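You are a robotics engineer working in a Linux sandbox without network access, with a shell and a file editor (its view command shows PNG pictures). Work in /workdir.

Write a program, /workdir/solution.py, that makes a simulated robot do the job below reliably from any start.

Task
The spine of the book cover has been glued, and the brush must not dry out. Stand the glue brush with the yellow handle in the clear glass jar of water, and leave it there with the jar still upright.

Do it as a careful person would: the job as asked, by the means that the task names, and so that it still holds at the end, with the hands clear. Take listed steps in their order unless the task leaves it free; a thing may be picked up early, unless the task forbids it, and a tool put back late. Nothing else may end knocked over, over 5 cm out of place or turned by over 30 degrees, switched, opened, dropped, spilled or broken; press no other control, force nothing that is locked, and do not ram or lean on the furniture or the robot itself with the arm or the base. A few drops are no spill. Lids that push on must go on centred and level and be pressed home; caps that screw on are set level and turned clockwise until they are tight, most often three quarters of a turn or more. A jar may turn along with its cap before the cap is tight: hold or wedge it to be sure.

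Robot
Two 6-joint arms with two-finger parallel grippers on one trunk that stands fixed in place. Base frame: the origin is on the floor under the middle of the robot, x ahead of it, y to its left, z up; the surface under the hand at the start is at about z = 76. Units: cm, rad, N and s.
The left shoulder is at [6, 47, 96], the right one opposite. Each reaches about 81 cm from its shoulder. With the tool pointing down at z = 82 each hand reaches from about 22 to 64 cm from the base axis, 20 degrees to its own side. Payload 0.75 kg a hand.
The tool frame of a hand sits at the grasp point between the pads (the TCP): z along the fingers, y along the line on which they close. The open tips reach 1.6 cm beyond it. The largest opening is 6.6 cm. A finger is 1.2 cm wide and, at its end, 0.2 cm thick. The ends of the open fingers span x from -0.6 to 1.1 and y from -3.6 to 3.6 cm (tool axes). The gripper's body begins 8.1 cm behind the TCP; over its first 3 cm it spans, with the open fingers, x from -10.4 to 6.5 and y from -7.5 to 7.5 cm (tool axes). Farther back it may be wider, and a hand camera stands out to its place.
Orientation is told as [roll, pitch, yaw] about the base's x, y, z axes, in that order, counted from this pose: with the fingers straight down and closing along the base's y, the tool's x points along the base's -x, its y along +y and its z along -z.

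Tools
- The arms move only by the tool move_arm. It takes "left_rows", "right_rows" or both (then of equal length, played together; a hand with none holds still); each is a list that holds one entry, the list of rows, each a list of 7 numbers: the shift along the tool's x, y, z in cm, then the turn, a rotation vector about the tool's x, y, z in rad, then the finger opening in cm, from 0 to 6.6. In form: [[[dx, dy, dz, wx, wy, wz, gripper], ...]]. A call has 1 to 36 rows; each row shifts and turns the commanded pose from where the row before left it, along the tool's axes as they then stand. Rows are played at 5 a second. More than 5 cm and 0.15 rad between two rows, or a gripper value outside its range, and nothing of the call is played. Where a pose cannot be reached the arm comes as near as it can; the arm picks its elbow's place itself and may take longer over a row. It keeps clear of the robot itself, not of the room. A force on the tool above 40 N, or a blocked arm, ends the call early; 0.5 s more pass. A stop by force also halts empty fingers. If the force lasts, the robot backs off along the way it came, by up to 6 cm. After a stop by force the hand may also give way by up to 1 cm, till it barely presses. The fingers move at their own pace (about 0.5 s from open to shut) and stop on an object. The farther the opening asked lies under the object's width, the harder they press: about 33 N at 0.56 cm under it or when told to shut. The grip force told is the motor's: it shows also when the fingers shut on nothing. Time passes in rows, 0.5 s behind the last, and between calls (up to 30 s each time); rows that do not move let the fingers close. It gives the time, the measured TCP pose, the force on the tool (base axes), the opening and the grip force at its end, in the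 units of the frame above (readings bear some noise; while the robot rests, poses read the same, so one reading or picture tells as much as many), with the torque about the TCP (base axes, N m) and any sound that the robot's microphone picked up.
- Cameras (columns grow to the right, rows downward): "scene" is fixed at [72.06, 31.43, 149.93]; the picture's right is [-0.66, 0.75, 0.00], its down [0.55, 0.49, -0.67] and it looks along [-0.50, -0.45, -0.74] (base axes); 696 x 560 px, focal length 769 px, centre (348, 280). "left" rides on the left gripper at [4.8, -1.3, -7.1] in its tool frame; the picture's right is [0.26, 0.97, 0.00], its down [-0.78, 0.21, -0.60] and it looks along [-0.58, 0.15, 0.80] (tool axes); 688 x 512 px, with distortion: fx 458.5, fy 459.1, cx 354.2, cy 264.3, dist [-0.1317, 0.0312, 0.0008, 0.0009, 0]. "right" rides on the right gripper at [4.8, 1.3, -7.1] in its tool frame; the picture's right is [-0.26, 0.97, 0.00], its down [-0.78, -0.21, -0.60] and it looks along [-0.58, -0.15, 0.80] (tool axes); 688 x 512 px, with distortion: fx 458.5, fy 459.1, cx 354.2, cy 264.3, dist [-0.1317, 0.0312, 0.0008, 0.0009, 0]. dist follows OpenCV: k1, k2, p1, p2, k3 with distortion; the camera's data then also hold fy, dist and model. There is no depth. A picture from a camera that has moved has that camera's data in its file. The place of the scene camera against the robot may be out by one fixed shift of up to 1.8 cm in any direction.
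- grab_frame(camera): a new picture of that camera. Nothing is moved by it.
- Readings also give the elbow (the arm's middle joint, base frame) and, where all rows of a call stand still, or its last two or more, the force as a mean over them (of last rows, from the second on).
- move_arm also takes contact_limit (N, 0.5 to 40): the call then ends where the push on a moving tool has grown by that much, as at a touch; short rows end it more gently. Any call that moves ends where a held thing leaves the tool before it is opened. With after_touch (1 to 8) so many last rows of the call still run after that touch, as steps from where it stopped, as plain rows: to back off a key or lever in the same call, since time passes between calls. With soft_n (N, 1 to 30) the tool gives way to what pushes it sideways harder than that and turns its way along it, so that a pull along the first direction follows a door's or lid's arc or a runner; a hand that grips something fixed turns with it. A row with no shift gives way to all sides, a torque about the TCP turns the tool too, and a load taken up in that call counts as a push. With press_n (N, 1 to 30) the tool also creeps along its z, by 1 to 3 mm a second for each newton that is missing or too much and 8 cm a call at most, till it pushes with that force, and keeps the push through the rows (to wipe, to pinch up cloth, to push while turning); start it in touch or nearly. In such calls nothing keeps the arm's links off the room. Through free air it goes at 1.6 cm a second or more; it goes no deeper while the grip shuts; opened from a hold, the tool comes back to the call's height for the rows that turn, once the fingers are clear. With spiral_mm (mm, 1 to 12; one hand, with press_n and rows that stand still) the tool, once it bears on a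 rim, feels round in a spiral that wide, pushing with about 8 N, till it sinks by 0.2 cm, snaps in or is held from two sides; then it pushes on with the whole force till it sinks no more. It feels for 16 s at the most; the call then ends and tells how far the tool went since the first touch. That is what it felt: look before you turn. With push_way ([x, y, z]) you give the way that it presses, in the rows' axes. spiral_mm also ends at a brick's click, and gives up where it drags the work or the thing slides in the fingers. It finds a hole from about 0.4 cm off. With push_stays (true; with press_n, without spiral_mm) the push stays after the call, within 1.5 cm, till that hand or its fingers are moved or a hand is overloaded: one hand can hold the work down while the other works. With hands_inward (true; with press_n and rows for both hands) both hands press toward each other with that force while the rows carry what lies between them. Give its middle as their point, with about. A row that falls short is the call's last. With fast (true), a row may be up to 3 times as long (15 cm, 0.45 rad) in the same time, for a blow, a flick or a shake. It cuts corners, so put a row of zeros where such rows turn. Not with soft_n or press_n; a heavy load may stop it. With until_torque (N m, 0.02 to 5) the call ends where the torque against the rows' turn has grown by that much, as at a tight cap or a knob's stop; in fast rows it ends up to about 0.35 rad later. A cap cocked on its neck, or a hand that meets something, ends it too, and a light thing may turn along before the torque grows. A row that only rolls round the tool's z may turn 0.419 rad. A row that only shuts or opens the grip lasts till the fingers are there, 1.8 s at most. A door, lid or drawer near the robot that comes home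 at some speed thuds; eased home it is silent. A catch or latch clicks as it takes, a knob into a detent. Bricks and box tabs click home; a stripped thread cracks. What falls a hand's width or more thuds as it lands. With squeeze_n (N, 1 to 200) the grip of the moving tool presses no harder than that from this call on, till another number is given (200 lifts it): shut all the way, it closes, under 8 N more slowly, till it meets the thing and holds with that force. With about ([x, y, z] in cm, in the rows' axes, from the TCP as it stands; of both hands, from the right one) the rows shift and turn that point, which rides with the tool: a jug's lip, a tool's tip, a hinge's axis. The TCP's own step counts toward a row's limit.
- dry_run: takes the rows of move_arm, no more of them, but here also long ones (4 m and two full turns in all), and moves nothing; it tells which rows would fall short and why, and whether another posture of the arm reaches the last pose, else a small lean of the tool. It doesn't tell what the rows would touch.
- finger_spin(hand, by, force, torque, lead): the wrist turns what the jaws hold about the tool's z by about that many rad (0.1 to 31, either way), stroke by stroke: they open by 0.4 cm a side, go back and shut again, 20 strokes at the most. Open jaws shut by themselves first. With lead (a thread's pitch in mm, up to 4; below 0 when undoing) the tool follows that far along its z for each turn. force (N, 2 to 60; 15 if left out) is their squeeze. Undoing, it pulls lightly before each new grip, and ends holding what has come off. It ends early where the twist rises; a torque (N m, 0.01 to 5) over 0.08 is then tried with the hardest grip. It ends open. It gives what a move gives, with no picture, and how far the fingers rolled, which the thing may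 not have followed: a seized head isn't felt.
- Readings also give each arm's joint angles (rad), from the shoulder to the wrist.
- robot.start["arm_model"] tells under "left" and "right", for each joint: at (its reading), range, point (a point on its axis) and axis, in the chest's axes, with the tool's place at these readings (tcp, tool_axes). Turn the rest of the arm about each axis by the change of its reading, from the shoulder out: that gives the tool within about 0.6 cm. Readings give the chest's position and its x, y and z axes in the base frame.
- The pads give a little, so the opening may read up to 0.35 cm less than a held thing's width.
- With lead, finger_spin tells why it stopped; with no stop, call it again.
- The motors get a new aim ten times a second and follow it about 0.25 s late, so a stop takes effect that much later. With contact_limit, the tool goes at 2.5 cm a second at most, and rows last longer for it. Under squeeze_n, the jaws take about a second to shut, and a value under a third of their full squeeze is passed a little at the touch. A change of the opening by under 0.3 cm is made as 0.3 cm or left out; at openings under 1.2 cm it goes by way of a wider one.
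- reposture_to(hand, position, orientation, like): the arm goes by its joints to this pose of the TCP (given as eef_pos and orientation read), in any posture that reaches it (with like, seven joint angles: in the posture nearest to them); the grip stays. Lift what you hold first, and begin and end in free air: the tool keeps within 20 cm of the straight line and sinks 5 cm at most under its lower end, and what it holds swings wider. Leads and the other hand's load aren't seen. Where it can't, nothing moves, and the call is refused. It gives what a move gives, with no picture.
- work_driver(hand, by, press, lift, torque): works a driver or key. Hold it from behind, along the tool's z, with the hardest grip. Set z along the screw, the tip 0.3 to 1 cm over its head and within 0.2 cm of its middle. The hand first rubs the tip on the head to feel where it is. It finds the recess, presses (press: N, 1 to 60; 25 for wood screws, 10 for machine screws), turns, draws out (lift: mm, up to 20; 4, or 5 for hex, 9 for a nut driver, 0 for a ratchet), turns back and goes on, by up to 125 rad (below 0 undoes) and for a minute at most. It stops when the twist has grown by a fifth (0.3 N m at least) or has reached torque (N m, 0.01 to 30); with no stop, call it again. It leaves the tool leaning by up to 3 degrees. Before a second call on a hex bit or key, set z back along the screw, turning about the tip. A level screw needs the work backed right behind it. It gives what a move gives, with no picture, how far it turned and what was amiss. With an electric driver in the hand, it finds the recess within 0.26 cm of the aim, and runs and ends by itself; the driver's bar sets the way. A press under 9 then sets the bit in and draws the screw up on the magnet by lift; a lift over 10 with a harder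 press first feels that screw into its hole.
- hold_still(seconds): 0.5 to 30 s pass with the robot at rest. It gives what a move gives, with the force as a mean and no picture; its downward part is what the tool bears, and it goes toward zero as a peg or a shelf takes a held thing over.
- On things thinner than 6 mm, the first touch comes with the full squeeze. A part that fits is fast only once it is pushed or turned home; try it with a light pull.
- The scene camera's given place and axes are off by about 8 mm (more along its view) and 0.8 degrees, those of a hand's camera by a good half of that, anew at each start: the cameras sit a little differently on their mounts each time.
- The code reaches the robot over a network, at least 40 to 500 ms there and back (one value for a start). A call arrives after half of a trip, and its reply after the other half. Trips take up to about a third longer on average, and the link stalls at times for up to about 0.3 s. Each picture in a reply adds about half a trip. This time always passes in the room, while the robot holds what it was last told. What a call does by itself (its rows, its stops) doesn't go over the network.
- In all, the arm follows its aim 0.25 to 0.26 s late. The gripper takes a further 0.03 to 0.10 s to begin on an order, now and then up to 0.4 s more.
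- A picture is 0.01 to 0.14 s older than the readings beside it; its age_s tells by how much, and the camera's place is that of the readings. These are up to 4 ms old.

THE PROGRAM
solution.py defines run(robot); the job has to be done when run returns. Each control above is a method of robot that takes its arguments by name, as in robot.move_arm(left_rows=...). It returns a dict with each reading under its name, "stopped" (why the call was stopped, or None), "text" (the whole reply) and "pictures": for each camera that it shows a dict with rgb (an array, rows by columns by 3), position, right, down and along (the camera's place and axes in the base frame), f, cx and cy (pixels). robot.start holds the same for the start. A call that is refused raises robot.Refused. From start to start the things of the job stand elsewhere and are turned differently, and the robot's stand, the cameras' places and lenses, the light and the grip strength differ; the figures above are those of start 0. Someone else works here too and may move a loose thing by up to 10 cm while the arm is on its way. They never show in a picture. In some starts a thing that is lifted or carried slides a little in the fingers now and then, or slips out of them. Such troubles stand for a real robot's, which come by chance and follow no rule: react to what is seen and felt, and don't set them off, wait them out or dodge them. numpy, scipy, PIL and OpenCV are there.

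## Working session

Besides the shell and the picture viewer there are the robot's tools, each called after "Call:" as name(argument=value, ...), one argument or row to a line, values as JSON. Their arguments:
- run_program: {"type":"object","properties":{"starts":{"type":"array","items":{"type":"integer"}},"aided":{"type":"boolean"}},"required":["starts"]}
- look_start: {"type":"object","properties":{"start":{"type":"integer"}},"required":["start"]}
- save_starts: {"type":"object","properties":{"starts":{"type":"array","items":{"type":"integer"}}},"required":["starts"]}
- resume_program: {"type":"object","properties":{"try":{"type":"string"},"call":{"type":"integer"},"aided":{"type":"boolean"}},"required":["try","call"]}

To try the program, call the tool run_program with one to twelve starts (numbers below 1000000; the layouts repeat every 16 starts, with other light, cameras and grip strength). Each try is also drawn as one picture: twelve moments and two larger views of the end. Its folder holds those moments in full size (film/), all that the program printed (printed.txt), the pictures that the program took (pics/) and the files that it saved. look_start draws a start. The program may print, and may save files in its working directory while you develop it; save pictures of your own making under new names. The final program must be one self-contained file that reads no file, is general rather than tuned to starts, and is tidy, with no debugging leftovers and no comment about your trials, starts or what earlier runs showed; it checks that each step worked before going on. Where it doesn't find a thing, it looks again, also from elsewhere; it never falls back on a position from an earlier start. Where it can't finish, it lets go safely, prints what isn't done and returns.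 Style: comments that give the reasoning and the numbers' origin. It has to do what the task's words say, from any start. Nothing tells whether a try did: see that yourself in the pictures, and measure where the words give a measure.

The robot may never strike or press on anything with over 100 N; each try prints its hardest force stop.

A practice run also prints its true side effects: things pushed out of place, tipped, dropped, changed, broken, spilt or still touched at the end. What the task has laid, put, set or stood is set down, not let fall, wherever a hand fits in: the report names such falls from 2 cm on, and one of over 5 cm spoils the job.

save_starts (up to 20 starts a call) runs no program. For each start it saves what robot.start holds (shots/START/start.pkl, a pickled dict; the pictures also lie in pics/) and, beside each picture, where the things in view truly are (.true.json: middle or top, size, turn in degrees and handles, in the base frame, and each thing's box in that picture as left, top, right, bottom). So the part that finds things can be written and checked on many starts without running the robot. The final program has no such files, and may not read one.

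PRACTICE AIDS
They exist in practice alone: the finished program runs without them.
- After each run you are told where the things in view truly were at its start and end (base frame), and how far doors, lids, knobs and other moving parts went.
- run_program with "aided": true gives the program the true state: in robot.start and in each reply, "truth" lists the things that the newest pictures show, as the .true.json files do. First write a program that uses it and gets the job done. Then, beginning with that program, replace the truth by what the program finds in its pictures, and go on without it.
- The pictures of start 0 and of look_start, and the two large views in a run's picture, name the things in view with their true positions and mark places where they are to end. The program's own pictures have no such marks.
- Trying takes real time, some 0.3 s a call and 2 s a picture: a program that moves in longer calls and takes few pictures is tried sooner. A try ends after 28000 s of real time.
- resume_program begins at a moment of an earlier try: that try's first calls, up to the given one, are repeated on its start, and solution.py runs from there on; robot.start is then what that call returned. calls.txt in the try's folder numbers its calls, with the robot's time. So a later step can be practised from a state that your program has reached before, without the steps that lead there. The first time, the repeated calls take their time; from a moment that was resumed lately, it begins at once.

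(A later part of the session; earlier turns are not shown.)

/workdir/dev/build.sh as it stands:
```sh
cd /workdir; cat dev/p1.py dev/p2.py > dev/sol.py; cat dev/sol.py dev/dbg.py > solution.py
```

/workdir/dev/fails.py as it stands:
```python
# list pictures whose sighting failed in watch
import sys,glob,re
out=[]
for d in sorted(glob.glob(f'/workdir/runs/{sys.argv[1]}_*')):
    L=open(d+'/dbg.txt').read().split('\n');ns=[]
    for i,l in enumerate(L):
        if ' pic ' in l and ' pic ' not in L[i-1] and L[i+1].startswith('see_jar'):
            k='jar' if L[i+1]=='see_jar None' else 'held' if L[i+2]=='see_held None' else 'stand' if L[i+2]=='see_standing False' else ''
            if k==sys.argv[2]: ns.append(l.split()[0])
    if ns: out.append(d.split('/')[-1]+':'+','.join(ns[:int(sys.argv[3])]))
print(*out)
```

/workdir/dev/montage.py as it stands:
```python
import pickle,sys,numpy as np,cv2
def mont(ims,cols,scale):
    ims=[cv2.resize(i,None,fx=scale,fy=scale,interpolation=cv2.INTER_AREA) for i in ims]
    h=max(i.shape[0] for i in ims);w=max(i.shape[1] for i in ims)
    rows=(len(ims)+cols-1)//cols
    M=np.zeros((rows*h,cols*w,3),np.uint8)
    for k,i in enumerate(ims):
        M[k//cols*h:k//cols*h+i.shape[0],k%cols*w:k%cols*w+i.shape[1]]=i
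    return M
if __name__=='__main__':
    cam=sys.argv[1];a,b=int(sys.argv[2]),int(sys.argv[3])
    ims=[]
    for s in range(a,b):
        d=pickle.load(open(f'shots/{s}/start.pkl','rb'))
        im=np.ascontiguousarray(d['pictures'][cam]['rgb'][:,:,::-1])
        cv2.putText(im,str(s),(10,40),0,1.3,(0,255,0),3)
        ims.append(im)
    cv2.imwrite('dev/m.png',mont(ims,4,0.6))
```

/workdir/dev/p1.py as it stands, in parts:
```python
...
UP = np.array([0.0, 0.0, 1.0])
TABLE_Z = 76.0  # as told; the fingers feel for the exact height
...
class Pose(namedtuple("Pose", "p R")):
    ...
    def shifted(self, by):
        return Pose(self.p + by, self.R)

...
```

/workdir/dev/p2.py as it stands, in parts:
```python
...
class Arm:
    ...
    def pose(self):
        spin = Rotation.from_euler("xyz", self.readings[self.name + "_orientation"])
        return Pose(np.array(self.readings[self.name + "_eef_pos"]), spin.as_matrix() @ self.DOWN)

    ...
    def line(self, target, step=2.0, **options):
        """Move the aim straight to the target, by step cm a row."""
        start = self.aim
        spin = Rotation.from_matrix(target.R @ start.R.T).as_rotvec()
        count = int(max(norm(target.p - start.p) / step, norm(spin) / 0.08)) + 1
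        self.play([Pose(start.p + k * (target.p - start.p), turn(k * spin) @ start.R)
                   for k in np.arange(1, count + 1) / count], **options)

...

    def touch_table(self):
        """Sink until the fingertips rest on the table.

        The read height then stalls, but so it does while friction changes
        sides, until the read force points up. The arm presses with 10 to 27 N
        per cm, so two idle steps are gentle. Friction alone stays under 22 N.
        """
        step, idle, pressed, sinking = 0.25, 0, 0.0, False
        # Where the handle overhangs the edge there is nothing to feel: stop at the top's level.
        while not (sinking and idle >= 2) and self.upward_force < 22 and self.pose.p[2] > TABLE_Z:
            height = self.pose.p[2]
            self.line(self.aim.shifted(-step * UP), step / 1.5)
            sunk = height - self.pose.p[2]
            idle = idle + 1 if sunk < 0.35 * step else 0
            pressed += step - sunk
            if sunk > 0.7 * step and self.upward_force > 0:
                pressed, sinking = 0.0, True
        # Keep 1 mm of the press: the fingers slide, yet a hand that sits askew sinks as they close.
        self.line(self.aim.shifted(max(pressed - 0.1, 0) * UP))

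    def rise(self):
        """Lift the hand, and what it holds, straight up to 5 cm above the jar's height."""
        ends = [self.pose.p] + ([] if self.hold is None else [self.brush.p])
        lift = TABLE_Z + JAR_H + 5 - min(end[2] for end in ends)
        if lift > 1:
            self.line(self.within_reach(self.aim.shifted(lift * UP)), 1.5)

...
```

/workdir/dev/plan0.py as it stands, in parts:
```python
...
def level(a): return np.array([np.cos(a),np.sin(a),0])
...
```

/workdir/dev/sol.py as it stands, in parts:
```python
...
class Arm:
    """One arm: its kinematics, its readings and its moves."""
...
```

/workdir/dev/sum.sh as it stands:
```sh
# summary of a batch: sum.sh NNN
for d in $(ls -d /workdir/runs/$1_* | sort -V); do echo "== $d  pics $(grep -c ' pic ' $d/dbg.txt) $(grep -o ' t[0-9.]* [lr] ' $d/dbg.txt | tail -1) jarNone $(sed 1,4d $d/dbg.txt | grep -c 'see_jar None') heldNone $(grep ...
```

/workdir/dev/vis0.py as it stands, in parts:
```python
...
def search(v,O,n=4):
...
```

```bash
cd /workdir && grep -B22 -A3 "did not close" runs/015_start73/dbg.txt | cut -c1-200; echo; python3 - <<'E'
import glob,re
# closing events: hold, z, width after close, outcome
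for f in sorted(glob.glob('runs/01[0-5]_*/dbg.txt')):
    L=open(f).read().split('\n');prev=None;hold=None
    for i,l in enumerate(L):
        if l.startswith('pick_up'): hold=' '.join(l.split()[1:6])
        m=re.match(r'\s+\d+ t[\d.]+ [lr] n(\d+) \[([^\]]*)\].* w ([\d.]+)',l)
        if m:
            z=float(m.group(2).split(',')[2]);w=float(m.group(3))
            if prev and prev[1]>3 and w<1.6 and z<82:
                nx=re.search(r' w ([\d.]+)',L[i+1]);out=[x for x in L[i+1:i+5] if x.startswith('>>>')]
                print(f[5:-8],hold,z,w,nx and nx.group(1),out and out[0][13:50] or '')
            prev=(z,w)
E
```

```text
camera_side_error -0.25
fit_lying c[ 48.65 -10.1   76.48] tip[ 51.12 -19.07  76.48] yaw-75 el0 rel[12.58 -9.08 -1.09] misfit 1.2 marks [6.0, 2.2]
  6 t13.7 l n3 [47.52, -5.43, 80.37] lag [ 0.01  0.53 -2.15] F [22.6, -23.7, -5.1] w 3.6   B[48.5, -7.5, 76.4] y-77.0 t0 z[76.0, 76.8] J[48.8, 17.1, 80.8] t0
  7 pic left B[48.5, -7.5, 76.4] y-77.0 t0 z[76.0, 76.8] J[48.8, 17.1, 80.8] t0
camera_side_error -0.25
fit_lying c[49.19 -9.43 76.7 ] tip[ 51.6  -18.41  76.7 ] yaw-75 el0 rel[13.03 -2.61  0.58] misfit 1.7 marks [6.0, 2.2]
  8 t14.9 l n2 [47.9, -5.81, 81.3] lag [-0.17 -0.   -0.  ] F [-19.9, 20.4, 2.0] w 3.6   B[48.5, -7.5, 76.4] y-77.0 t0 z[76.0, 76.8] J[48.8, 17.1, 80.8] t0
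  9 pic left B[48.5, -7.5, 76.4] y-77.0 t0 z[76.0, 76.8] J[48.8, 17.1, 80.8] t0
camera_side_error -0.27
fit_lying c[49.17 -9.35 76.75] tip[ 51.62 -18.32  76.75] yaw-75 el0 rel[12.46 -3.5   0.3 ] misfit 1.7 marks [6.0, 2.2]
  10 t16.3 l n3 [48.33, -5.84, 79.52] lag [-0.03 -0.11  0.22] F [-10.6, 10.2, 4.8] w 3.6   B[48.5, -7.5, 76.4] y-77.0 t0 z[76.0, 76.8] J[48.8, 17.1, 80.8] t0
  11 pic left B[48.5, -7.5, 76.4] y-77.0 t0 z[76.0, 76.8] J[48.8, 17.1, 80.8] t0
camera_side_error None
fit_lying c[49.24 -9.39 76.74] tip[ 51.71 -18.36  76.74] yaw-75 el0 rel[12.37 -1.74 -0.06] misfit 1.8 marks [6.0, 2.2]
  12 t17.4 l n2 [48.31, -5.76, 79.18] lag [-0.05 -0.03  0.13] F [-18.7, 18.3, 5.4] w 3.6   B[48.5, -7.5, 76.4] y-77.0 t0 z[76.0, 76.8] J[48.8, 17.1, 80.8] t0
  13 t18.4 l n2 [48.39, -5.83, 79.17] lag [ 0.03 -0.1   0.37] F [-10.5, 11.1, 5.5] w 3.6   B[48.5, -7.5, 76.4] y-77.0 t0 z[76.0, 76.8] J[48.8, 17.1, 80.8] t0
  14 t19.4 l n2 [48.44, -5.86, 79.11] lag [ 0.08 -0.13  0.56] F [-5.3, 6.6, 5.7] w 3.6   B[48.5, -7.5, 76.4] y-77.0 t0 z[76.0, 76.8] J[48.8, 17.1, 80.8] t0
  15 t20.2 l n1 [48.44, -5.85, 79.1] lag [ 0.08 -0.12  0.22] F [-16.3, 14.8, 2.7] w 3.6   B[48.5, -7.5, 76.4] y-77.0 t0 z[76.0, 76.8] J[48.8, 17.1, 80.8] t0
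  16 pic left B[48.5, -7.5, 76.4] y-77.0 t0 z[76.0, 76.8] J[48.8, 17.1, 80.8] t0
camera_side_error None
fit_lying c[49.25 -9.3  76.79] tip[ 51.73 -18.27  76.79] yaw-75 el0 rel[12.25 -1.27 -0.14] misfit 1.8 marks [6.0, 2.2]
  17 t22.2 l n5 [48.44, -5.85, 79.1] lag [ 0.08 -0.12  0.22] F [-17.5, 18.8, 3.4] w 0.0   B[48.5, -7.5, 76.4] y-77.0 t0 z[76.0, 76.8] J[48.8, 17.1, 80.8] t0
>>> Setback: the fingers did not close on the handle.
  18 t23.5 l n3 [48.45, -5.85, 79.09] lag [ 0.09 -0.12  0.21] F [-11.6, 10.3, 3.7] w 3.6   B[48.5, -7.5, 76.4] y-77.0 t0 z[76.0, 76.8] J[48.8, 17.1, 80.8] t0
  19 t25.7 l n8 [47.68, -5.11, 87.12] lag [-0.24  0.15 -3.17] F [-0.9, -0.3, -8.0] w 3.6   B[48.5, -7.5, 76.4] y-77.0 t0 z[76.0, 76.8] J[48.8, 17.1, 80.8] t0
  20 t26.9 r n3 [34.06, -51.92, 102.89] lag [ 0.19 -0.11 -0.66] F [6.3, -1.4, -1.2] w 6.6   B[48.5, -7.5, 76.4] y-77.0 t0 z[76.0, 76.8] J[48.8, 17.1, 80.8] t0

010_start10 right side1 tilt0 sw0 grip13.0 77.56 0.71 0.71 
010_start11 left side1 tilt-20 sw0 grip14.5 77.92 0.66 0.66 
010_start11 left side1 tilt0 sw0 grip13.0 77.67 0.73 0.0 the brush slipped out of the fingers.
010_start11 left side1 tilt0 sw0 grip13.0 77.64 0.73 0.73 
010_start11 left side1 tilt0 sw0 grip13.0 77.63 0.73 0.0 the brush slipped out of the fingers.
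010_start12 right side1 tilt0 sw0 grip13.0 77.83 0.7 0.7 
010_start13 right side1 tilt0 sw0 grip13.0 77.64 0.7 0.7 
010_start14 left side1 tilt0 sw0 grip13.0 78.07 0.73 0.7 
010_start14 left side1 tilt0 sw0 grip13.0 78.02 0.7 0.7 
010_start14 left side1 tilt0 sw0 grip13.0 77.97 0.7 0.7 
010_start14 left side-1 tilt40 sw0 grip13.0 78.49 0.7 0.7 
010_start15 left side1 tilt0 sw0 grip13.0 77.53 0.71 0.0 the brush slipped out of the fingers.
010_start15 left side1 tilt0 sw0 grip13.0 77.51 0.71 0.0 the brush slipped out of the fingers.
010_start15 left side1 tilt-20 sw0 grip14.5 78.03 0.65 0.65 
010_start16 right side1 tilt0 sw0 grip13.0 77.78 0.72 0.7 
010_start3 right side1 tilt0 sw0 grip13.0 77.39 0.72 0.0 the brush slipped out of the fingers.
010_start3 right side1 tilt0 sw0 grip13.0 77.4 0.69 0.69 
010_start4 right side1 tilt0 sw0 grip13.0 77.65 0.72 0.72 
010_start5 right side1 tilt0 sw0 grip13.0 77.57 0.72 0.72 
010_start8 right side1 tilt0 sw0 grip13.0 77.67 0.7 0.7 
010_start9 left side-1 tilt30 sw0 grip13.0 79.45 0.0 None the fingers did not close on the hand
010_start9 left side-1 tilt30 sw0 grip13.0 78.31 0.7 0.7 
012_start11 left side1 tilt-20 sw0 grip14.5 77.93 0.63 0.63 
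012_start14 left side1 tilt0 sw0 grip13.0 78.03 0.7 0.7 
012_start17 left side1 tilt0 sw0 grip13.0 77.21 0.76 0.73 
012_start18 right side1 tilt0 sw0 grip13.0 77.72 0.7 0.7 
012_start20 right side1 tilt0 sw0 grip13.0 77.69 0.7 0.7 
012_start22 right side1 tilt0 sw0 grip13.0 77.69 0.7 0.7 
012_start23 right side1 tilt0 sw0 grip13.0 77.56 0.71 0.71 
012_start24 right side1 tilt0 sw0 grip13.0 77.63 0.71 0.7 
012_start27 left side1 tilt-20 sw0 grip14.5 77.93 0.63 0.63 
012_start27 left side1 tilt-10 sw0 grip13.0 77.82 0.7 0.7 
012_start29 right side1 tilt0 sw0 grip13.0 77.63 0.72 0.72 
012_start31 left side1 tilt0 sw0 grip13.0 77.48 0.66 0.66 
012_start9 left side-1 tilt30 sw0 grip13.0 78.31 0.73 0.73 
013_start27 left side1 tilt-20 sw0 grip14.5 77.92 0.63 0.63 
013_start32 right side1 tilt0 sw0 grip13.0 77.75 0.73 0.73 
013_start33 left side1 tilt0 sw0 grip13.0 77.26 0.71 0.71 
013_start34 right side1 tilt0 sw0 grip13.0 77.75 0.72 0.72 
013_start35 right side1 tilt0 sw0 grip13.0 77.31 0.73 0.73 
013_start38 right side1 tilt10 sw0 grip14.5 77.85 0.7 0.7 
013_start39 right side1 tilt0 sw0 grip13.0 77.56 0.7 0.7 
013_start41 left side-1 tilt30 sw0 grip13.0 78.38 0.72 0.0 the brush slipped out of the fingers.
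013_start41 left side-1 tilt20 sw0 grip13.0 78.22 0.71 0.71 
013_start42 right side-1 tilt10 sw0 grip13.0 77.73 1.51 None the right arm was held up: stopped in
013_start42 right side-1 tilt10 sw0 grip13.0 77.69 0.72 0.7 
013_start43 right side-1 tilt0 sw0 grip6.5 77.6 0.77 0.77 
013_start43 left side-1 tilt30 sw0 grip13.0 78.06 0.73 0.73 
013_start46 left side1 tilt0 sw0 grip13.0 78.05 0.72 0.72 
013_start47 right side1 tilt0 sw0 grip13.0 77.66 0.72 0.72 
014_start42 right side1 tilt10 sw0 grip13.0 77.55 0.72 0.72 
014_start43 left side1 tilt-20 sw0 grip14.5 77.92 0.59 0.0 the brush slipped out of the fingers.
014_start43 left side1 tilt-20 sw0 grip14.5 77.95 0.59 0.59 
014_start48 right side1 tilt0 sw0 grip13.0 77.7 0.73 0.71 
014_start49 left side1 tilt0 sw0 grip13.0 77.29 0.73 0.73 
014_start50 right side-1 tilt10 sw0 grip13.0 77.78 0.71 0.71 
014_start52 right side1 tilt0 sw0 grip13.0 77.67 0.7 0.7 
014_start53 right side1 tilt10 sw0 grip13.0 77.55 0.7 0.7 
014_start56 right side-1 tilt10 sw0 grip13.0 77.88 0.72 0.72 
014_start58 right side1 tilt0 sw0 grip13.0 77.53 0.72 0.72 
014_start59 right side-1 tilt0 sw0 grip6.5 77.61 0.76 0.76 
014_start59 left side-1 tilt20 sw0 grip13.0 78.02 0.7 0.7 
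014_start60 right side1 tilt0 sw0 grip13.0 77.87 0.59 0.59 
014_start61 left side-1 tilt20 sw0 grip13.0 77.46 0.71 0.69 
015_start62 left side-1 tilt10 sw0 grip13.0 78.11 0.68 0.68 
015_start63 left side1 tilt0 sw0 grip13.0 77.51 0.7 0.7 
015_start63 right side-1 tilt10 sw0 grip14.5 77.81 0.63 0.63 
015_start64 right side1 tilt10 sw0 grip13.0 77.8 0.72 0.72 
015_start64 right side1 tilt10 sw0 grip13.0 77.8 0.75 0.75 
015_start65 right side1 tilt0 sw0 grip13.0 77.73 0.72 0.72 
015_start66 right side1 tilt0 sw0 grip13.0 77.74 0.68 0.68 
015_start68 right side1 tilt0 sw0 grip13.0 77.64 0.7 0.7 
015_start70 right side1 tilt10 sw0 grip13.0 77.84 0.73 0.73 
015_start73 left side-1 tilt30 sw0 grip13.0 79.1 0.0 None the fingers did not close on the hand
015_start73 left side-1 tilt30 sw0 grip13.0 78.32 0.75 0.75 
015_start74 right side-1 tilt10 sw0 grip13.0 77.65 0.7 0.7 
015_start75 left side1 tilt-20 sw0 grip14.5 77.92 0.65 0.65 
015_start75 left side1 tilt0 sw0 grip13.0 77.63 0.7 0.7 
015_start78 left side-1 tilt10 sw0 grip13.0 78.16 0.72 0.72 
015_start79 right side1 tilt10 sw0 grip13.0 77.64 0.7 0.7 
```

```bash
cd /workdir && python3 - <<'E'
p2=open('dev/p2.py').read()
a=p2.index("    def touch_table(self):");b=p2.index("    def rise(self):")
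p2=p2[:a]+'''    def touch_table(self):
        """Sink until the fingertips rest on the table.

        The read height then stalls. So it does when a joint sticks, but only the
        table makes the read force outgrow the friction felt while sinking freely.
        The arm presses with 8 to 27 N per cm, and friction alone stays under 22 N.
        """
        step, idle, pressed, friction = 0.25, 0, 0.0, np.inf
        # Where the handle overhangs the edge there is nothing to feel: stop at the top's level.
        while self.upward_force < 22 and self.pose.p[2] > TABLE_Z:
            height = self.pose.p[2]
            self.line(self.aim.shifted(-step * UP), step / 1.5)
            sunk = height - self.pose.p[2]
            idle = idle + 1 if sunk < 0.35 * step else 0
            pressed += step - sunk
            if sunk > 0.7 * step and self.upward_force > 0:
                pressed, friction = 0.0, self.upward_force
            if idle >= 2 and self.upward_force > friction + 2.5:
                break
        # Keep 1 mm of the press: the fingers slide, yet a hand that sits askew sinks as they close.
        self.line(self.aim.shifted(max(pressed - 0.1, 0) * UP))

'''+p2[b:]
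open('dev/p2.py','w').write(p2)
E
sh dev/build.sh
```

```text
(no output)
```

Call:
run_program(
  starts=[100,101,102,103,104,105,106,107,108,109,110,111],
)

```text
start 100: the program ran to its end; ended at 84 s after 54 calls; force stops 0; side effects: none; picture: runs/016_start100/film.png
truly, at the start (base frame, cm): glue brush middle [48.1, -17.6, 76.4], turned -93.0 degrees; water jar middle [42.2, 6.9, 80.8], turned -78.0 degrees; grey board middle [64.5, -25.5, 76.1], turned -4.0 degrees; eraser middle [63.0, -9.0, 76.6], turned -65.0 degrees; pencil middle [68.5, -7.5, 76.4], turned -96.0 degrees
truly, at the end (base frame, cm): glue brush middle [41.6, 8.9, 84.2], turned -65.0 degrees; water jar middle [42.2, 6.9, 80.8], turned -78.0 degrees; bone folder middle [65.5, 10.2, 76.3], turned -78.0 degrees; ruler middle [63.0, -66.0, 76.1], turned -88.0 degrees
truly, parts that move: cover spine turns from 90 (shut) to 0 (open) degrees: -0 at the start, -0 to -0 on the way, -0 at the end
Done: the brush stands in the upright jar.

start 101: the program ran to its end; ended at 85 s after 52 calls; force stops 0; side effects: none; picture: runs/016_start101/film.png
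truly, at the start (base frame, cm): glue brush middle [42.0, -13.6, 76.4], turned 78.0 degrees; water jar middle [42.8, 11.9, 80.8], turned 99.0 degrees; grey board middle [64.5, -15.5, 76.1], turned -4.0 degrees
truly, at the end (base frame, cm): glue brush middle [44.8, 12.7, 84.2], turned -164.0 degrees; water jar middle [42.8, 11.9, 80.8], turned 99.0 degrees; ruler middle [63.0, -56.0, 76.1], turned -88.0 degrees; glue pot middle [65.5, 38.5, 78.3], turned -90.0 degrees
Done: the brush stands in the upright jar.

start 102: the program ran to its end; ended at 84 s after 50 calls; force stops 0; side effects: none; picture: runs/016_start102/film.png
truly, at the start (base frame, cm): glue brush middle [40.0, -15.7, 76.4], turned 138.0 degrees; water jar middle [47.6, 13.4, 80.8], turned -105.0 degrees; eraser middle [58.0, -14.0, 76.6], turned -65.0 degrees
truly, at the end (base frame, cm): glue brush middle [46.0, 12.0, 84.2], turned 41.0 degrees; water jar middle [47.6, 13.4, 80.8], turned -105.0 degrees; glue pot middle [60.5, 23.5, 78.3], turned -90.0 degrees; sponge middle [61.5, 38.0, 77.5]; cotton rag middle [59.6, 52.4, 77.0], its own corners [[63.4, 56.8, 76.1], [68.7, 50.4, 76.1], [53.1, 44.3, 76.1], [55.7, 55.1, 76.5]], 64% lying open; ruler middle [58.0, -71.0, 76.1], turned -88.0 degrees; bone folder middle [60.4, 5.2, 76.3], turned -78.0 degrees; grey board middle [59.5, -30.5, 76.1], turned -4.0 degrees; foil sheet middle [72.4, 21.4, 76.1], its own corners [[67.6, 29.0, 76.1], [67.3, 14.0, 76.0], [77.3, 13.9, 76.0], [77.6, 28.8, 76.1]], 100% lying open
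truly, parts that move: cover spine turns from 90 (shut) to 0 (open) degrees: -0 at the start, -0 to -0 on the way, -0 at the end; front board turns from 90 (shut) to 0 (open) degrees: 0 at the start, 0 to 0 on the way, 0 at the end
Done: the brush stands in the upright jar.

start 103: the program ran to its end; ended at 75 s after 55 calls; force stops 0; side effects: none; picture: runs/016_start103/film.png
truly, at the start (base frame, cm): glue brush middle [40.0, -1.2, 76.4], turned -55.0 degrees; water jar middle [42.1, 13.5, 80.8], turned -169.0 degrees; eraser middle [58.0, -4.0, 76.6], turned -65.0 degrees; grey board middle [59.5, -20.5, 76.1], turned -4.0 degrees; pencil middle [63.5, -2.5, 76.4], turned -96.0 degrees
truly, at the end (base frame, cm): glue brush middle [42.3, 15.5, 84.2], turned -92.0 degrees; water jar middle [42.1, 13.5, 80.8], turned -169.0 degrees; ruler middle [58.0, -61.0, 76.1], turned -88.0 degrees; bone folder middle [60.5, 15.2, 76.3], turned -78.0 degrees; eraser middle [58.0, -4.0, 76.6], turned -65.0 degrees
Done: the brush stands in the upright jar.

start 104: the program ran to its end; ended at 66 s after 50 calls; force stops 0; side effects: none; picture: runs/016_start104/film.png
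truly, at the start (base frame, cm): glue brush middle [40.4, -39.4, 76.4], turned 155.0 degrees; water jar middle [35.5, -3.4, 80.8], turned -42.0 degrees; eraser middle [53.0, -39.0, 76.6], turned -65.0 degrees; grey board middle [54.5, -55.5, 76.1], turned -4.0 degrees; cotton rag middle [54.6, 27.4, 77.0], its own corners [[58.4, 31.8, 76.1], [63.7, 25.4, 76.1], [48.1, 19.3, 76.1], [50.7, 30.1, 76.5]], 64% lying open; pencil middle [58.5, -37.5, 76.4], turned -96.0 degrees
truly, at the end (base frame, cm): glue brush middle [33.8, -2.2, 84.2], turned -32.0 degrees; water jar middle [35.5, -3.4, 80.8], turned -42.0 degrees; grey board middle [54.5, -55.5, 76.1], turned -4.0 degrees; eraser middle [53.0, -39.0, 76.6], turned -65.0 degrees; pencil middle [58.5, -37.5, 76.4], turned -96.0 degrees; glue pot middle [55.5, -1.5, 78.3], turned -90.0 degrees; sponge middle [56.5, 13.0, 77.5]; cotton rag middle [54.6, 27.4, 77.0], its own corners [[58.4, 31.8, 76.1], [63.7, 25.4, 76.1], [48.1, 19.3, 76.1], [50.7, 30.1, 76.5]], 64% lying open; iron weight middle [67.8, -68.8, 79.9], turned -90.0 degrees
truly, parts that move: cover spine turns from 90 (shut) to 0 (open) degrees: -0 at the start, -0 to -0 on the way, -0 at the end; third signature turns from 0 (shut) to 175 (open) degrees: -0 at the start, -0 to -0 on the way, -0 at the end; fifth signature turns from 0 (shut) to 175 (open) degrees: -0 at the start, -0 to -0 on the way, -0 at the end; fourth signature turns from 0 (shut) to 175 (open) degrees: -0 at the start, -0 to -0 on the way, -0 at the end; second signature turns from 0 (shut) to 175 (open) degrees: -0 at the start, -0 to -0 on the way, -0 at the end
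Done: the brush stands in the upright jar.

start 105: the program ran to its end; ended at 70 s after 48 calls; force stops 0; side effects: none; picture: runs/016_start105/film.png
truly, at the start (base frame, cm): glue brush middle [48.5, -7.5, 76.4], turned -77.0 degrees; water jar middle [48.8, 17.1, 80.8], turned -141.0 degrees; eraser middle [58.0, -4.0, 76.6], turned -65.0 degrees; bone folder middle [60.4, 15.2, 76.3], turned -78.0 degrees; glue pot middle [60.5, 33.5, 78.3], turned -90.0 degrees; grey board middle [59.5, -20.5, 76.1], turned -4.0 degrees; pencil middle [63.5, -2.5, 76.4], turned -96.0 degrees
truly, at the end (base frame, cm): glue brush middle [50.9, 16.9, 84.2], turned -179.0 degrees; water jar middle [48.8, 17.1, 80.8], turned -141.0 degrees; eraser middle [58.0, -4.0, 76.6], turned -65.0 degrees; grey board middle [59.5, -20.5, 76.1], turned -4.0 degrees; pencil middle [63.5, -2.5, 76.4], turned -96.0 degrees; sponge middle [61.5, 48.0, 77.5]; cotton rag middle [59.6, 62.4, 77.0], its own corners [[63.4, 66.8, 76.1], [68.7, 60.5, 76.1], [53.1, 54.3, 76.1], [55.7, 65.1, 76.5]], 64% lying open; bone folder middle [60.4, 15.2, 76.3], turned -78.0 degrees; glue pot middle [60.5, 33.5, 78.3], turned -90.0 degrees
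truly, parts that move: cover spine turns from 90 (shut) to 0 (open) degrees: -0 at the start, -0 to -0 on the way, -0 at the end; front board turns from 90 (shut) to 0 (open) degrees: 0 at the start, 0 to 0 on the way, 0 at the end; third signature turns from 0 (shut) to 175 (open) degrees: -0 at the start, -0 to -0 on the way, -0 at the end; fifth signature turns from 0 (shut) to 175 (open) degrees: -0 at the start, -0 to -0 on the way, -0 at the end; fourth signature turns from 0 (shut) to 175 (open) degrees: -0 at the start, -0 to -0 on the way, -0 at the end; second signature turns from 0 (shut) to 175 (open) degrees: -0 at the start, -0 to -0 on the way, -0 at the end
Done: the brush stands in the upright jar.

start 106: the program ran to its end; ended at 59 s after 46 calls; force stops 0; side effects: none; picture: runs/016_start106/film.png
truly, at the start (base frame, cm): glue brush middle [31.2, -14.0, 76.4], turned 165.0 degrees; water jar middle [32.2, 11.6, 80.8], turned 114.0 degrees; eraser middle [53.0, -9.0, 76.6], turned -65.0 degrees; grey board middle [54.5, -25.5, 76.1], turned -4.0 degrees; pencil middle [58.5, -7.5, 76.4], turned -96.0 degrees; bone folder middle [55.5, 10.2, 76.3], turned -78.0 degrees
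truly, at the end (base frame, cm): glue brush middle [32.4, 13.7, 84.2], turned -91.0 degrees; water jar middle [32.2, 11.6, 80.8], turned 114.0 degrees; ruler middle [53.0, -66.0, 76.1], turned -88.0 degrees; glue pot middle [55.5, 28.5, 78.3], turned -90.0 degrees; sponge middle [56.5, 43.0, 77.5]; grey board middle [54.5, -25.5, 76.1], turned -4.0 degrees; cotton rag middle [54.6, 57.4, 77.0], its own corners [[58.4, 61.8, 76.1], [63.7, 55.4, 76.1], [48.1, 49.3, 76.1], [50.7, 60.1, 76.5]], 64% lying open; press screw middle [74.5, -66.9, 101.7], turned to 0.0 degrees (shut 0.0, open 2925.0); iron weight middle [67.8, -38.8, 79.9], turned -90.0 degrees
truly, parts that move: press screw turns from 0 (shut) to 2925 (open) degrees: 0 at the start, 0 to 0 on the way, 0 at the end
Done: the brush stands in the upright jar.

start 107: the program ran to its end; ended at 71 s after 54 calls; force stops 0; side effects: none; picture: runs/016_start107/film.png
truly, at the start (base frame, cm): glue brush middle [35.0, -4.5, 76.4], turned 122.0 degrees; water jar middle [50.7, 39.0, 80.8], turned -111.0 degrees; ruler middle [63.0, -56.0, 76.1], turned -88.0 degrees; glue pot middle [65.5, 38.5, 78.3], turned -90.0 degrees; sponge middle [66.5, 53.0, 77.5]
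truly, at the end (base frame, cm): glue brush middle [49.9, 37.0, 84.2], turned 77.0 degrees; water jar middle [50.7, 39.0, 80.8], turned -111.0 degrees; sponge middle [66.5, 53.0, 77.5]; glue pot middle [65.5, 38.5, 78.3], turned -90.0 degrees; cotton rag middle [64.6, 67.4, 77.0], its own corners [[68.4, 71.8, 76.1], [73.7, 65.5, 76.1], [58.1, 59.3, 76.1], [60.7, 70.1, 76.5]], 64% lying open
Done: the brush stands in the upright jar.

start 108: the program ran to its end; ended at 181 s after 98 calls; force stops 1, the hardest at 49 N; side effects: none; picture: runs/016_start108/film.png
truly, at the start (base frame, cm): glue brush middle [31.9, -10.4, 76.4], turned -24.0 degrees; water jar middle [42.0, 6.4, 80.8], turned 60.0 degrees; eraser middle [58.0, -14.0, 76.6], turned -65.0 degrees; grey board middle [59.5, -30.5, 76.1], turned -4.0 degrees; pencil middle [63.5, -12.5, 76.4], turned -96.0 degrees
truly, at the end (base frame, cm): glue brush middle [43.8, 7.4, 84.2], turned -153.0 degrees; water jar middle [42.0, 6.4, 80.8], turned 60.0 degrees; glue pot middle [60.5, 23.5, 78.3], turned -90.0 degrees; bone folder middle [60.4, 5.2, 76.3], turned -78.0 degrees; ruler middle [58.0, -71.0, 76.1], turned -88.0 degrees; grey board middle [59.5, -30.5, 76.1], turned -4.0 degrees
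truly, parts that move: front board turns from 90 (shut) to 0 (open) degrees: 0 at the start, 0 to 0 on the way, 0 at the end
Setback: the brush has moved.
Setback: the right arm was held up: stopped in row 1 (right hand): the force on the tool passed its limit at 49 N (the readings are from after the stop); the commanded pose is now the measured one.
Done: the brush stands in the upright jar.

start 109: the program ran to its end; ended at 70 s after 50 calls; force stops 0; side effects: none; picture: runs/016_start109/film.png
truly, at the start (base frame, cm): glue brush middle [36.4, -13.9, 76.4], turned -67.0 degrees; water jar middle [39.2, 11.3, 80.8], turned -16.0 degrees; eraser middle [53.0, 1.0, 76.6], turned -65.0 degrees; grey board middle [54.5, -15.5, 76.1], turned -4.0 degrees; bone folder middle [55.4, 20.2, 76.3], turned -78.0 degrees; pencil middle [58.5, 2.5, 76.4], turned -96.0 degrees; glue pot middle [55.5, 38.5, 78.3], turned -90.0 degrees
truly, at the end (base frame, cm): glue brush middle [41.1, 12.1, 84.2], turned -154.0 degrees; water jar middle [39.2, 11.3, 80.8], turned -16.0 degrees; glue pot middle [55.5, 38.5, 78.3], turned -90.0 degrees; bone folder middle [55.4, 20.2, 76.3], turned -78.0 degrees; ruler middle [53.0, -56.0, 76.1], turned -88.0 degrees; sponge middle [56.5, 53.0, 77.5]; foil sheet middle [67.4, 36.5, 76.1], its own corners [[62.6, 44.0, 76.1], [62.3, 29.1, 76.0], [72.3, 28.9, 76.0], [72.5, 43.9, 76.1]], 100% lying open; eraser middle [53.0, 1.0, 76.6], turned -65.0 degrees; pencil middle [58.5, 2.5, 76.4], turned -96.0 degrees; press screw middle [74.5, -56.9, 101.7], turned to 0.0 degrees (shut 0.0, open 2925.0); press platen middle [74.5, -55.5, 86.7], slid to 0.0 (shut 0.0, open 6.5)
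truly, parts that move: cover spine turns from 90 (shut) to 0 (open) degrees: -0 at the start, -0 to -0 on the way, -0 at the end; front board turns from 90 (shut) to 0 (open) degrees: 0 at the start, 0 to 0 on the way, 0 at the end; press screw turns from 0 (shut) to 2925 (open) degrees: 0 at the start, 0 to 0 on the way, 0 at the end; press platen slides from 0 (shut) to 65 (open) mm: 0 at the start, 0 to 0 on the way, 0 at the end
Done: the brush stands in the upright jar.

start 110: the program ran to its end; ended at 109 s after 79 calls; force stops 0; side effects: none; picture: runs/016_start110/film.png
truly, at the start (base frame, cm): glue brush middle [28.1, -0.9, 76.4], turned -87.0 degrees; water jar middle [33.7, 25.4, 80.8], turned -51.0 degrees; sponge middle [56.5, 43.0, 77.5]; cotton rag middle [54.6, 57.4, 77.0], its own corners [[58.4, 61.8, 76.1], [63.7, 55.5, 76.1], [48.1, 49.3, 76.1], [50.7, 60.1, 76.5]], 64% lying open; glue pot middle [55.5, 28.5, 78.3], turned -90.0 degrees; eraser middle [53.0, -9.0, 76.6], turned -65.0 degrees; bone folder middle [55.4, 10.2, 76.3], turned -78.0 degrees; pencil middle [58.5, -7.5, 76.4], turned -96.0 degrees
truly, at the end (base frame, cm): glue brush middle [35.6, 26.2, 84.2], turned -167.0 degrees; water jar middle [33.7, 25.4, 80.8], turned -51.0 degrees; cotton rag middle [54.6, 57.4, 77.0], its own corners [[58.4, 61.8, 76.1], [63.7, 55.5, 76.1], [48.1, 49.3, 76.1], [50.7, 60.1, 76.5]], 64% lying open; eraser middle [53.0, -9.0, 76.6], turned -65.0 degrees; sponge middle [56.5, 43.0, 77.5]; bone folder middle [55.4, 10.2, 76.3], turned -78.0 degrees; pencil middle [58.5, -7.5, 76.4], turned -96.0 degrees; glue pot middle [55.5, 28.5, 78.3], turned -90.0 degrees; grey board middle [54.5, -25.5,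 76.1], turned -4.0 degrees
Setback: the brush slipped out of the fingers.
Done: the brush stands in the upright jar.

start 111: the program ran to its end; ended at 71 s after 48 calls; force stops 0; side effects: none; picture: runs/016_start111/film.png
truly, at the start (base frame, cm): glue brush middle [36.5, 2.2, 76.4], turned 166.0 degrees; water jar middle [35.7, 18.6, 80.8], turned -146.0 degrees; glue pot middle [55.5, 28.5, 78.3], turned -90.0 degrees; sponge middle [56.5, 43.0, 77.5]; eraser middle [53.0, -9.0, 76.6], turned -65.0 degrees; bone folder middle [55.5, 10.2, 76.3], turned -78.0 degrees; foil sheet middle [67.4, 26.4, 76.1], its own corners [[62.6, 34.0, 76.1], [62.3, 19.0, 76.0], [72.3, 18.9, 76.0], [72.6, 33.8, 76.1]], 100% lying open; cotton rag middle [54.6, 57.4, 77.0], its own corners [[58.4, 61.8, 76.1], [63.7, 55.4, 76.1], [48.1, 49.3, 76.1], [50.7, 60.1, 76.5]], 64% lying open; pencil middle [58.5, -7.5, 76.4], turned -96.0 degrees; grey board middle [54.5, -25.5, 76.1], turned -4.0 degrees
truly, at the end (base frame, cm): glue brush middle [34.0, 17.3, 84.2], turned 35.0 degrees; water jar middle [35.7, 18.6, 80.8], turned -146.0 degrees; cotton rag middle [54.6, 57.4, 77.0], its own corners [[58.4, 61.8, 76.1], [63.7, 55.4, 76.1], [48.1, 49.3, 76.1], [50.7, 60.1, 76.5]], 64% lying open; sponge middle [56.5, 43.0, 77.5]; bone folder middle [55.5, 10.2, 76.3], turned -78.0 degrees; glue pot middle [55.5, 28.5, 78.3], turned -90.0 degrees; pencil middle [58.5, -7.5, 76.4], turned -96.0 degrees
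truly, parts that move: cover spine turns from 90 (shut) to 0 (open) degrees: -0 at the start, -0 to -0 on the way, -0 at the end; front board turns from 90 (shut) to 0 (open) degrees: 0 at the start, 0 to 0 on the way, 0 at the end
Done: the brush stands in the upright jar.
```

```bash
cd /workdir && sh dev/sum.sh 016 | grep "^==\|fit_held n1\|handier" | cut -c18-160
```

```text
016_start100  pics 18  t83.0 r  jarNone 0 heldNone 0 standFalse 0 lie 0.3 0.7 0.3 1.6 1.5 1.6 1.7 2.0 
016_start101  pics 16  t83.3 r  jarNone 0 heldNone 0 standFalse 0 lie 0.7 0.8 0.9 1.0 1.0 1.2 
016_start102  pics 16  t82.3 r  jarNone 0 heldNone 0 standFalse 0 lie 0.1 0.9 1.0 1.0 1.1 1.3 
016_start103  pics 19  t74.2 r  jarNone 1 heldNone 2 standFalse 0 lie 0.3 0.3 0.5 0.5 0.5 0.5 
016_start104  pics 17  t65.7 r  jarNone 1 heldNone 0 standFalse 0 lie 0.8 0.8 0.9 0.9 1.0 0.9 
016_start105  pics 16  t69.4 l  jarNone 0 heldNone 0 standFalse 0 lie 0.3 1.7 2.3 2.4 2.4 2.4 
016_start106  pics 16  t58.5 r  jarNone 0 heldNone 0 standFalse 0 lie 0.6 0.7 0.7 0.7 0.7 0.7 
016_start107  pics 20  t70.9 r  jarNone 2 heldNone 0 standFalse 0 lie 0.2 0.5 0.6 0.7 0.8 0.8 
016_start108  pics 32  t178.9 r  jarNone 2 heldNone 0 standFalse 0 lie 0.3 0.4 0.5 21.7 0.5 0.5 0.6 0.9 1.1 1.2 0.5 0.5 0.5 0.7 0.9 1.1 
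016_start109  pics 16  t69.9 r  jarNone 0 heldNone 0 standFalse 0 lie 0.3 1.2 1.2 1.1 1.0 1.2 
016_start110  pics 25  t108.4 l  jarNone 1 heldNone 0 standFalse 0 lie 0.9 1.1 1.3 1.3 1.3 1.5 0.8 0.9 1.1 1.3 1.5 1.9 
016_start111  pics 16  t70.3 l  jarNone 0 heldNone 0 standFalse 0 lie 0.1 1.3 1.4 1.6 1.6 1.7 
```

```bash
cd /workdir && grep -B18 -A3 "held up" runs/016_start108/dbg.txt | cut -c1-200; grep ^pick_up runs/016_start108/dbg.txt; grep -B8 -A3 "slipped" runs/016_start110/dbg.txt | cut -c1-260;  python3 dev/fails.py 016 held 6
```

```text
fit_lying c[ 32.35 -15.7   76.83] tip[ 40.78 -19.64  76.83] yaw-25 el0 rel[13.13 -3.45  0.  ] misfit 0.9 marks [6.0, 2.2]
  27 t52.1 r n3 [28.72, -13.93, 79.42] lag [0.13 0.47 0.64] F [1.0, 2.2, 5.6] w 3.6   
  28 pic right 
camera_side_error 0.07
fit_lying c[ 32.31 -15.68  76.94] tip[ 40.74 -19.61  76.94] yaw-25 el0 rel[13.08 -1.3  -0.08] misfit 1.1 marks [6.0, 2.2]
  29 t54.2 r n2 [28.73, -13.96, 79.13] lag [0.14 0.44 0.6 ] F [0.2, 1.1, 5.5] w 3.6   
  30 t55.6 r n2 [28.73, -13.97, 78.95] lag [0.14 0.43 0.67] F [0.4, 1.3, 5.8] w 3.6   
  31 t57.0 r n2 [28.77, -14.0, 78.7] lag [0.18 0.4  0.67] F [0.9, 2.1, 5.4] w 3.6   
  32 t58.4 r n2 [28.79, -14.01, 78.42] lag [0.2  0.39 0.64] F [0.7, 1.9, 6.1] w 3.6   
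  33 t59.7 r n2 [28.77, -14.01, 78.21] lag [0.18 0.39 0.68] F [1.1, 1.5, 5.9] w 3.6   
  34 t61.1 r n2 [28.78, -14.01, 77.95] lag [0.19 0.39 0.67] F [0.2, 1.3, 7.8] w 3.6   
  35 t62.5 r n2 [28.8, -14.0, 77.95] lag [0.21 0.4  0.92] F [-2.0, 0.6, 13.5] w 3.63   
  36 t63.9 r n2 [28.8, -13.98, 77.95] lag [0.21 0.42 1.17] F [-3.8, -3.2, 17.9] w 3.66   
  37 t65.1 r n1 [28.81, -13.98, 77.95] lag [0.22 0.42 0.77] F [-2.4, -2.2, 13.6] w 3.66   
  38 pic right 
camera_side_error 0.25
fit_lying c[ 32.29 -15.65  77.  ] tip[ 40.72 -19.58  77.  ] yaw-25 el0 rel[12.95  0.23 -0.07] misfit 1.2 marks [6.0, 2.2]
  39 t67.2 r n5 [28.65, -14.39, 77.94] lag [0.06 0.01 0.76] F [0.4, -0.2, 0.1] w 1.18 stopped in row 1 (right hand): the force on the tool passed its limit at 49 N (the readings are from after the sto
>>> Setback: the right arm was held up: stopped in row 1 (right hand): the force on the tool passed its limit at 49 N (the readings are from after the stop); the commanded pose is now the measured one
  40 t68.7 l n3 [33.66, 51.96, 102.78] lag [-0.06  0.02 -0.67] F [0.0, -1.1, -0.2] w 6.6   
  41 t70.5 r n3 [28.62, -14.44, 77.94] lag [-0.03 -0.05  0.  ] F [0.2, -1.6, -0.1] w 3.6   
  42 t73.3 r n9 [28.57, -14.8, 89.24] lag [-0.08 -0.41 -1.26] F [1.2, 0.1, -9.3] w 3.6   
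pick_up left side-1 tilt10 sw0 grip13.0 merit 1.00 stand [ 0.94 30.   20.  ]
pick_up right side-1 tilt10 sw0 grip13.0 merit 1.00 stand [ 0.94 30.   20.  ]
pick_up right side-1 tilt10 sw0 grip13.0 merit 1.00 stand [ 0.94 30.   20.  ]
  17 t23.8 l n2 [27.53, 3.56, 78.1] lag [0.42 0.12 0.34] F [-2.0, 4.5, 10.4] w 3.6   
  18 t24.8 l n2 [27.54, 3.55, 78.09] lag [0.43 0.11 0.58] F [-0.4, 3.0, 14.0] w 3.64   
  19 t25.6 l n1 [27.54, 3.56, 78.09] lag [0.43 0.12 0.22] F [-0.1, 2.9, 9.8] w 3.64   
  20 pic left 
camera_side_error None
fit_lying c[27.79 -0.1  77.17] tip[28.52 -9.37 77.17] yaw-85 el0 rel[12.76  0.26 -0.05] misfit 1.5 marks [18.6]
  21 t27.5 l n5 [27.43, 3.52, 78.0] lag [0.32 0.08 0.13] F [0.8, -0.5, 7.0] w 0.72   
  22 t30.6 l n10 [27.25, 3.86, 89.59] lag [ 0.14  0.42 -2.01] F [2.3, -6.3, 2.2] w 0.0 stopped in row 10 (left hand): the held thing left the tool; the commanded pose is now the measured one  
>>> Setback: the brush slipped out of the fingers.
  23 t32.4 l n3 [27.25, 3.82, 89.58] lag [ 0.   -0.04 -0.01] F [2.6, -6.1, 2.7] w 3.6   
  24 t33.6 r n3 [33.89, -51.88, 102.93] lag [ 0.02 -0.09 -0.63] F [-1.0, -0.7, -0.3] w 6.59   
  25 t38.2 l n20 [31.88, 13.94, 102.23] lag [ 0.12 -0.02 -1.22] F [2.2, -3.5, -6.1] w 6.59   
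016_start103:25,32
```

View /workdir/runs/016_start108/film.png

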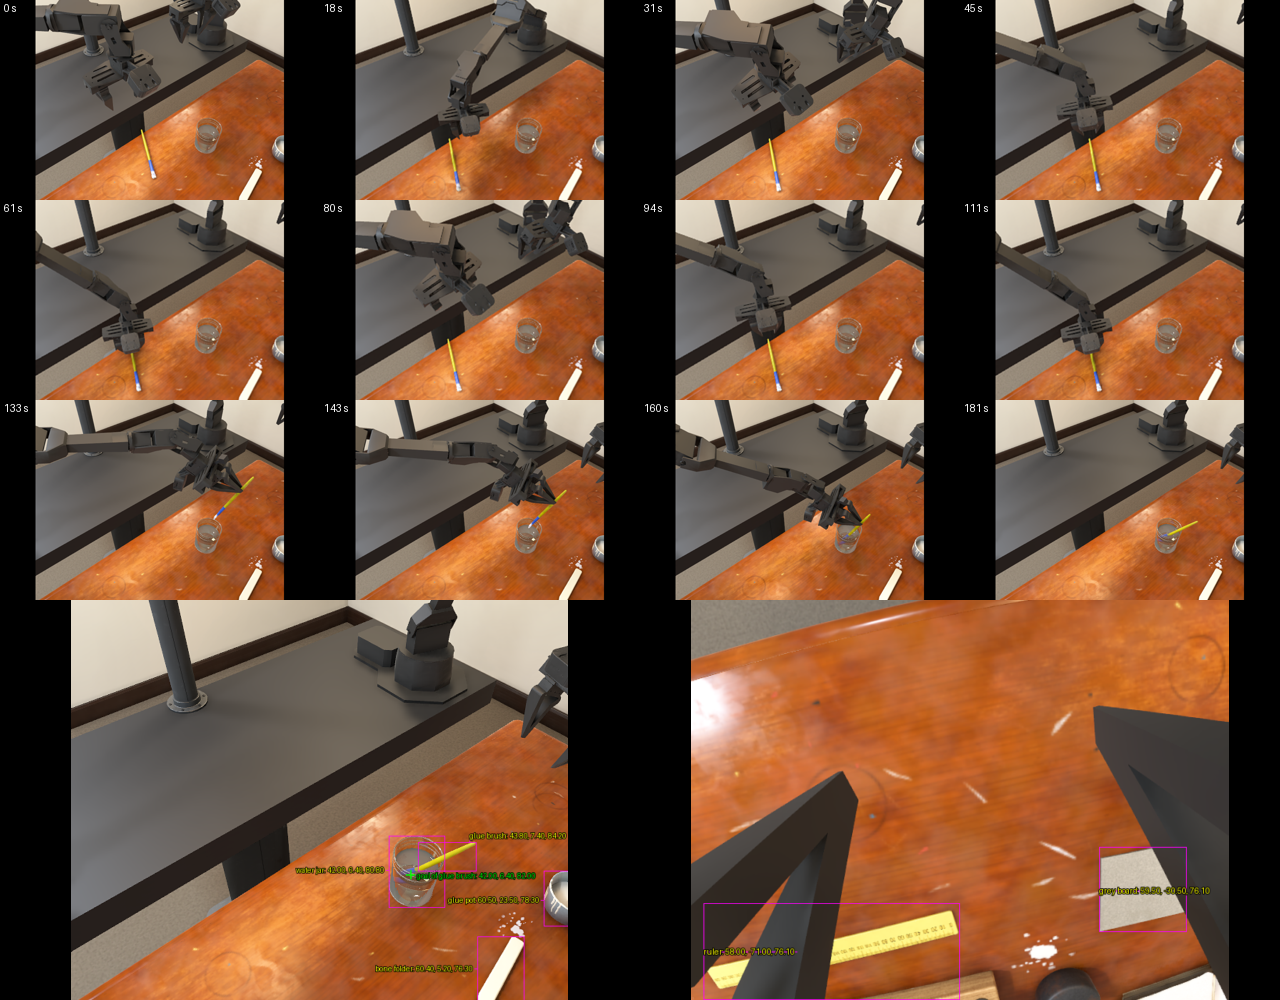

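```bash
cd /workdir && sed -n 33,41p runs/016_start108/calls.txt | cut -c1-150; cp solution.py dev/solution_016.py; cat dev/sol.py > solution.py; cat >> solution.py <<'E'

def run(robot):
    def mv(dz,w,n=1):
        R=Rotation.from_euler("xyz",robot.start["right_orientation"]).as_matrix()@Arm.DOWN
        r=robot.move_arm(right_rows=[[[*(R.T@[0,0,dz/n]),0,0,0,w]]*n]);print(dz,w,r['right_eef_pos'],r['right_contact_force'],r['right_width'],r['stopped'])
    for k in range(8): mv(0.2,3.6)
    for k in range(4): mv(-0.2,3.6)
    mv(0,0,5)
E
```

```text
33 59.7 s move_arm
34 61.1 s move_arm
35 62.5 s move_arm
36 63.9 s move_arm
37 65.1 s move_arm
38 65.6 s grab_frame
39 67.2 s move_arm
40 68.7 s move_arm
41 70.5 s move_arm
```

Call:
resume_program(
  try="016_start108",
  call=36,
  aided=true,
)

```text
start 108: the program ran to its end; ended at 81 s after 13 calls; force stops 0; side effects: glue brush is still touched; picture: runs/017_start108/film.png
truly, at the start (base frame, cm): glue brush middle [31.9, -10.4, 76.4], turned -24.0 degrees; water jar middle [42.0, 6.4, 80.8], turned 60.0 degrees; eraser middle [58.0, -14.0, 76.6], turned -65.0 degrees; grey board middle [59.5, -30.5, 76.1], turned -4.0 degrees; pencil middle [63.5, -12.5, 76.4], turned -96.0 degrees
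truly, at the end (base frame, cm): glue brush middle [32.3, -16.2, 76.4], turned -24.0 degrees; water jar middle [42.0, 6.4, 80.8], turned 60.0 degrees; grey board middle [59.5, -30.5, 76.1], turned -4.0 degrees; pencil middle [63.5, -12.5, 76.4], turned -96.0 degrees; cotton rag middle [59.6, 52.4, 77.0], its own corners [[63.4, 56.8, 76.1], [68.7, 50.4, 76.1], [53.1, 44.3, 76.1], [55.7, 55.1, 76.5]], 64% lying open; bone folder middle [60.4, 5.2, 76.3], turned -78.0 degrees; sponge middle [61.5, 38.0, 77.5]
0.2 3.6 [28.8, -13.97, 77.97] [-4.0, -2.7, 15.5] 3.66 None
0.2 3.6 [28.79, -13.97, 77.97] [-3.4, -2.3, 12.7] 3.66 None
0.2 3.6 [28.79, -13.99, 77.97] [-3.2, -0.7, 8.9] 3.63 None
0.2 3.6 [28.77, -14.02, 77.97] [-0.6, 1.0, 2.6] 3.56 None
0.2 3.6 [28.73, -14.12, 77.95] [0.7, 2.6, -1.3] 3.6 None
0.2 3.6 [28.69, -14.26, 77.93] [4.0, 5.3, -1.5] 3.6 None
0.2 3.6 [28.68, -14.3, 77.92] [5.9, 9.8, -3.9] 3.56 None
0.2 3.6 [28.65, -14.39, 77.92] [3.4, 7.1, -6.3] 3.6 None
-0.2 3.6 [28.64, -14.41, 77.93] [3.8, 7.9, -2.8] 3.6 None
-0.2 3.6 [28.66, -14.37, 77.92] [4.6, 6.7, -0.7] 3.6 None
-0.2 3.6 [28.66, -14.36, 77.92] [1.3, 2.8, 3.7] 3.63 None
-0.2 3.6 [28.67, -14.34, 77.92] [0.3, 1.3, 7.3] 3.66 None
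0 0 [28.69, -14.34, 77.92] [-1.5, -3.6, 4.8] 0.71 None
```

```bash
cd /workdir && python3 - <<'E'
p2=open('dev/p2.py').read()
a=p2.index("        step, idle, pressed, friction = 0.25");b=p2.index("    def rise(self):")
p2=p2[:a]+'''        step, idle, friction = 0.25, 0, np.inf
        # Where the handle overhangs the edge there is nothing to feel: stop at the top's level.
        while self.upward_force < 22 and self.pose.p[2] > TABLE_Z:
            height = self.pose.p[2]
            self.line(self.aim.shifted(-step * UP), step / 1.5)
            sunk = (height - self.pose.p[2]) / step
            idle = idle + 1 if sunk < 0.35 else 0
            if sunk > 0.7 and self.upward_force > 0:
                friction = self.upward_force
            if idle >= 2 and self.upward_force > friction + 2.5:
                break
        # Ease off, so that the fingers can slide; the joints' friction keeps the hand down.
        for _ in range(5):
            if self.upward_force > min(friction, 6) + 1:
                self.line(self.aim.shifted(step * UP))

'''+p2[b:]
open('dev/p2.py','w').write(p2)
E
sh dev/build.sh; python3 dev/ov.py 2 1 016_start103:25,32
```

```text
(no output)
```

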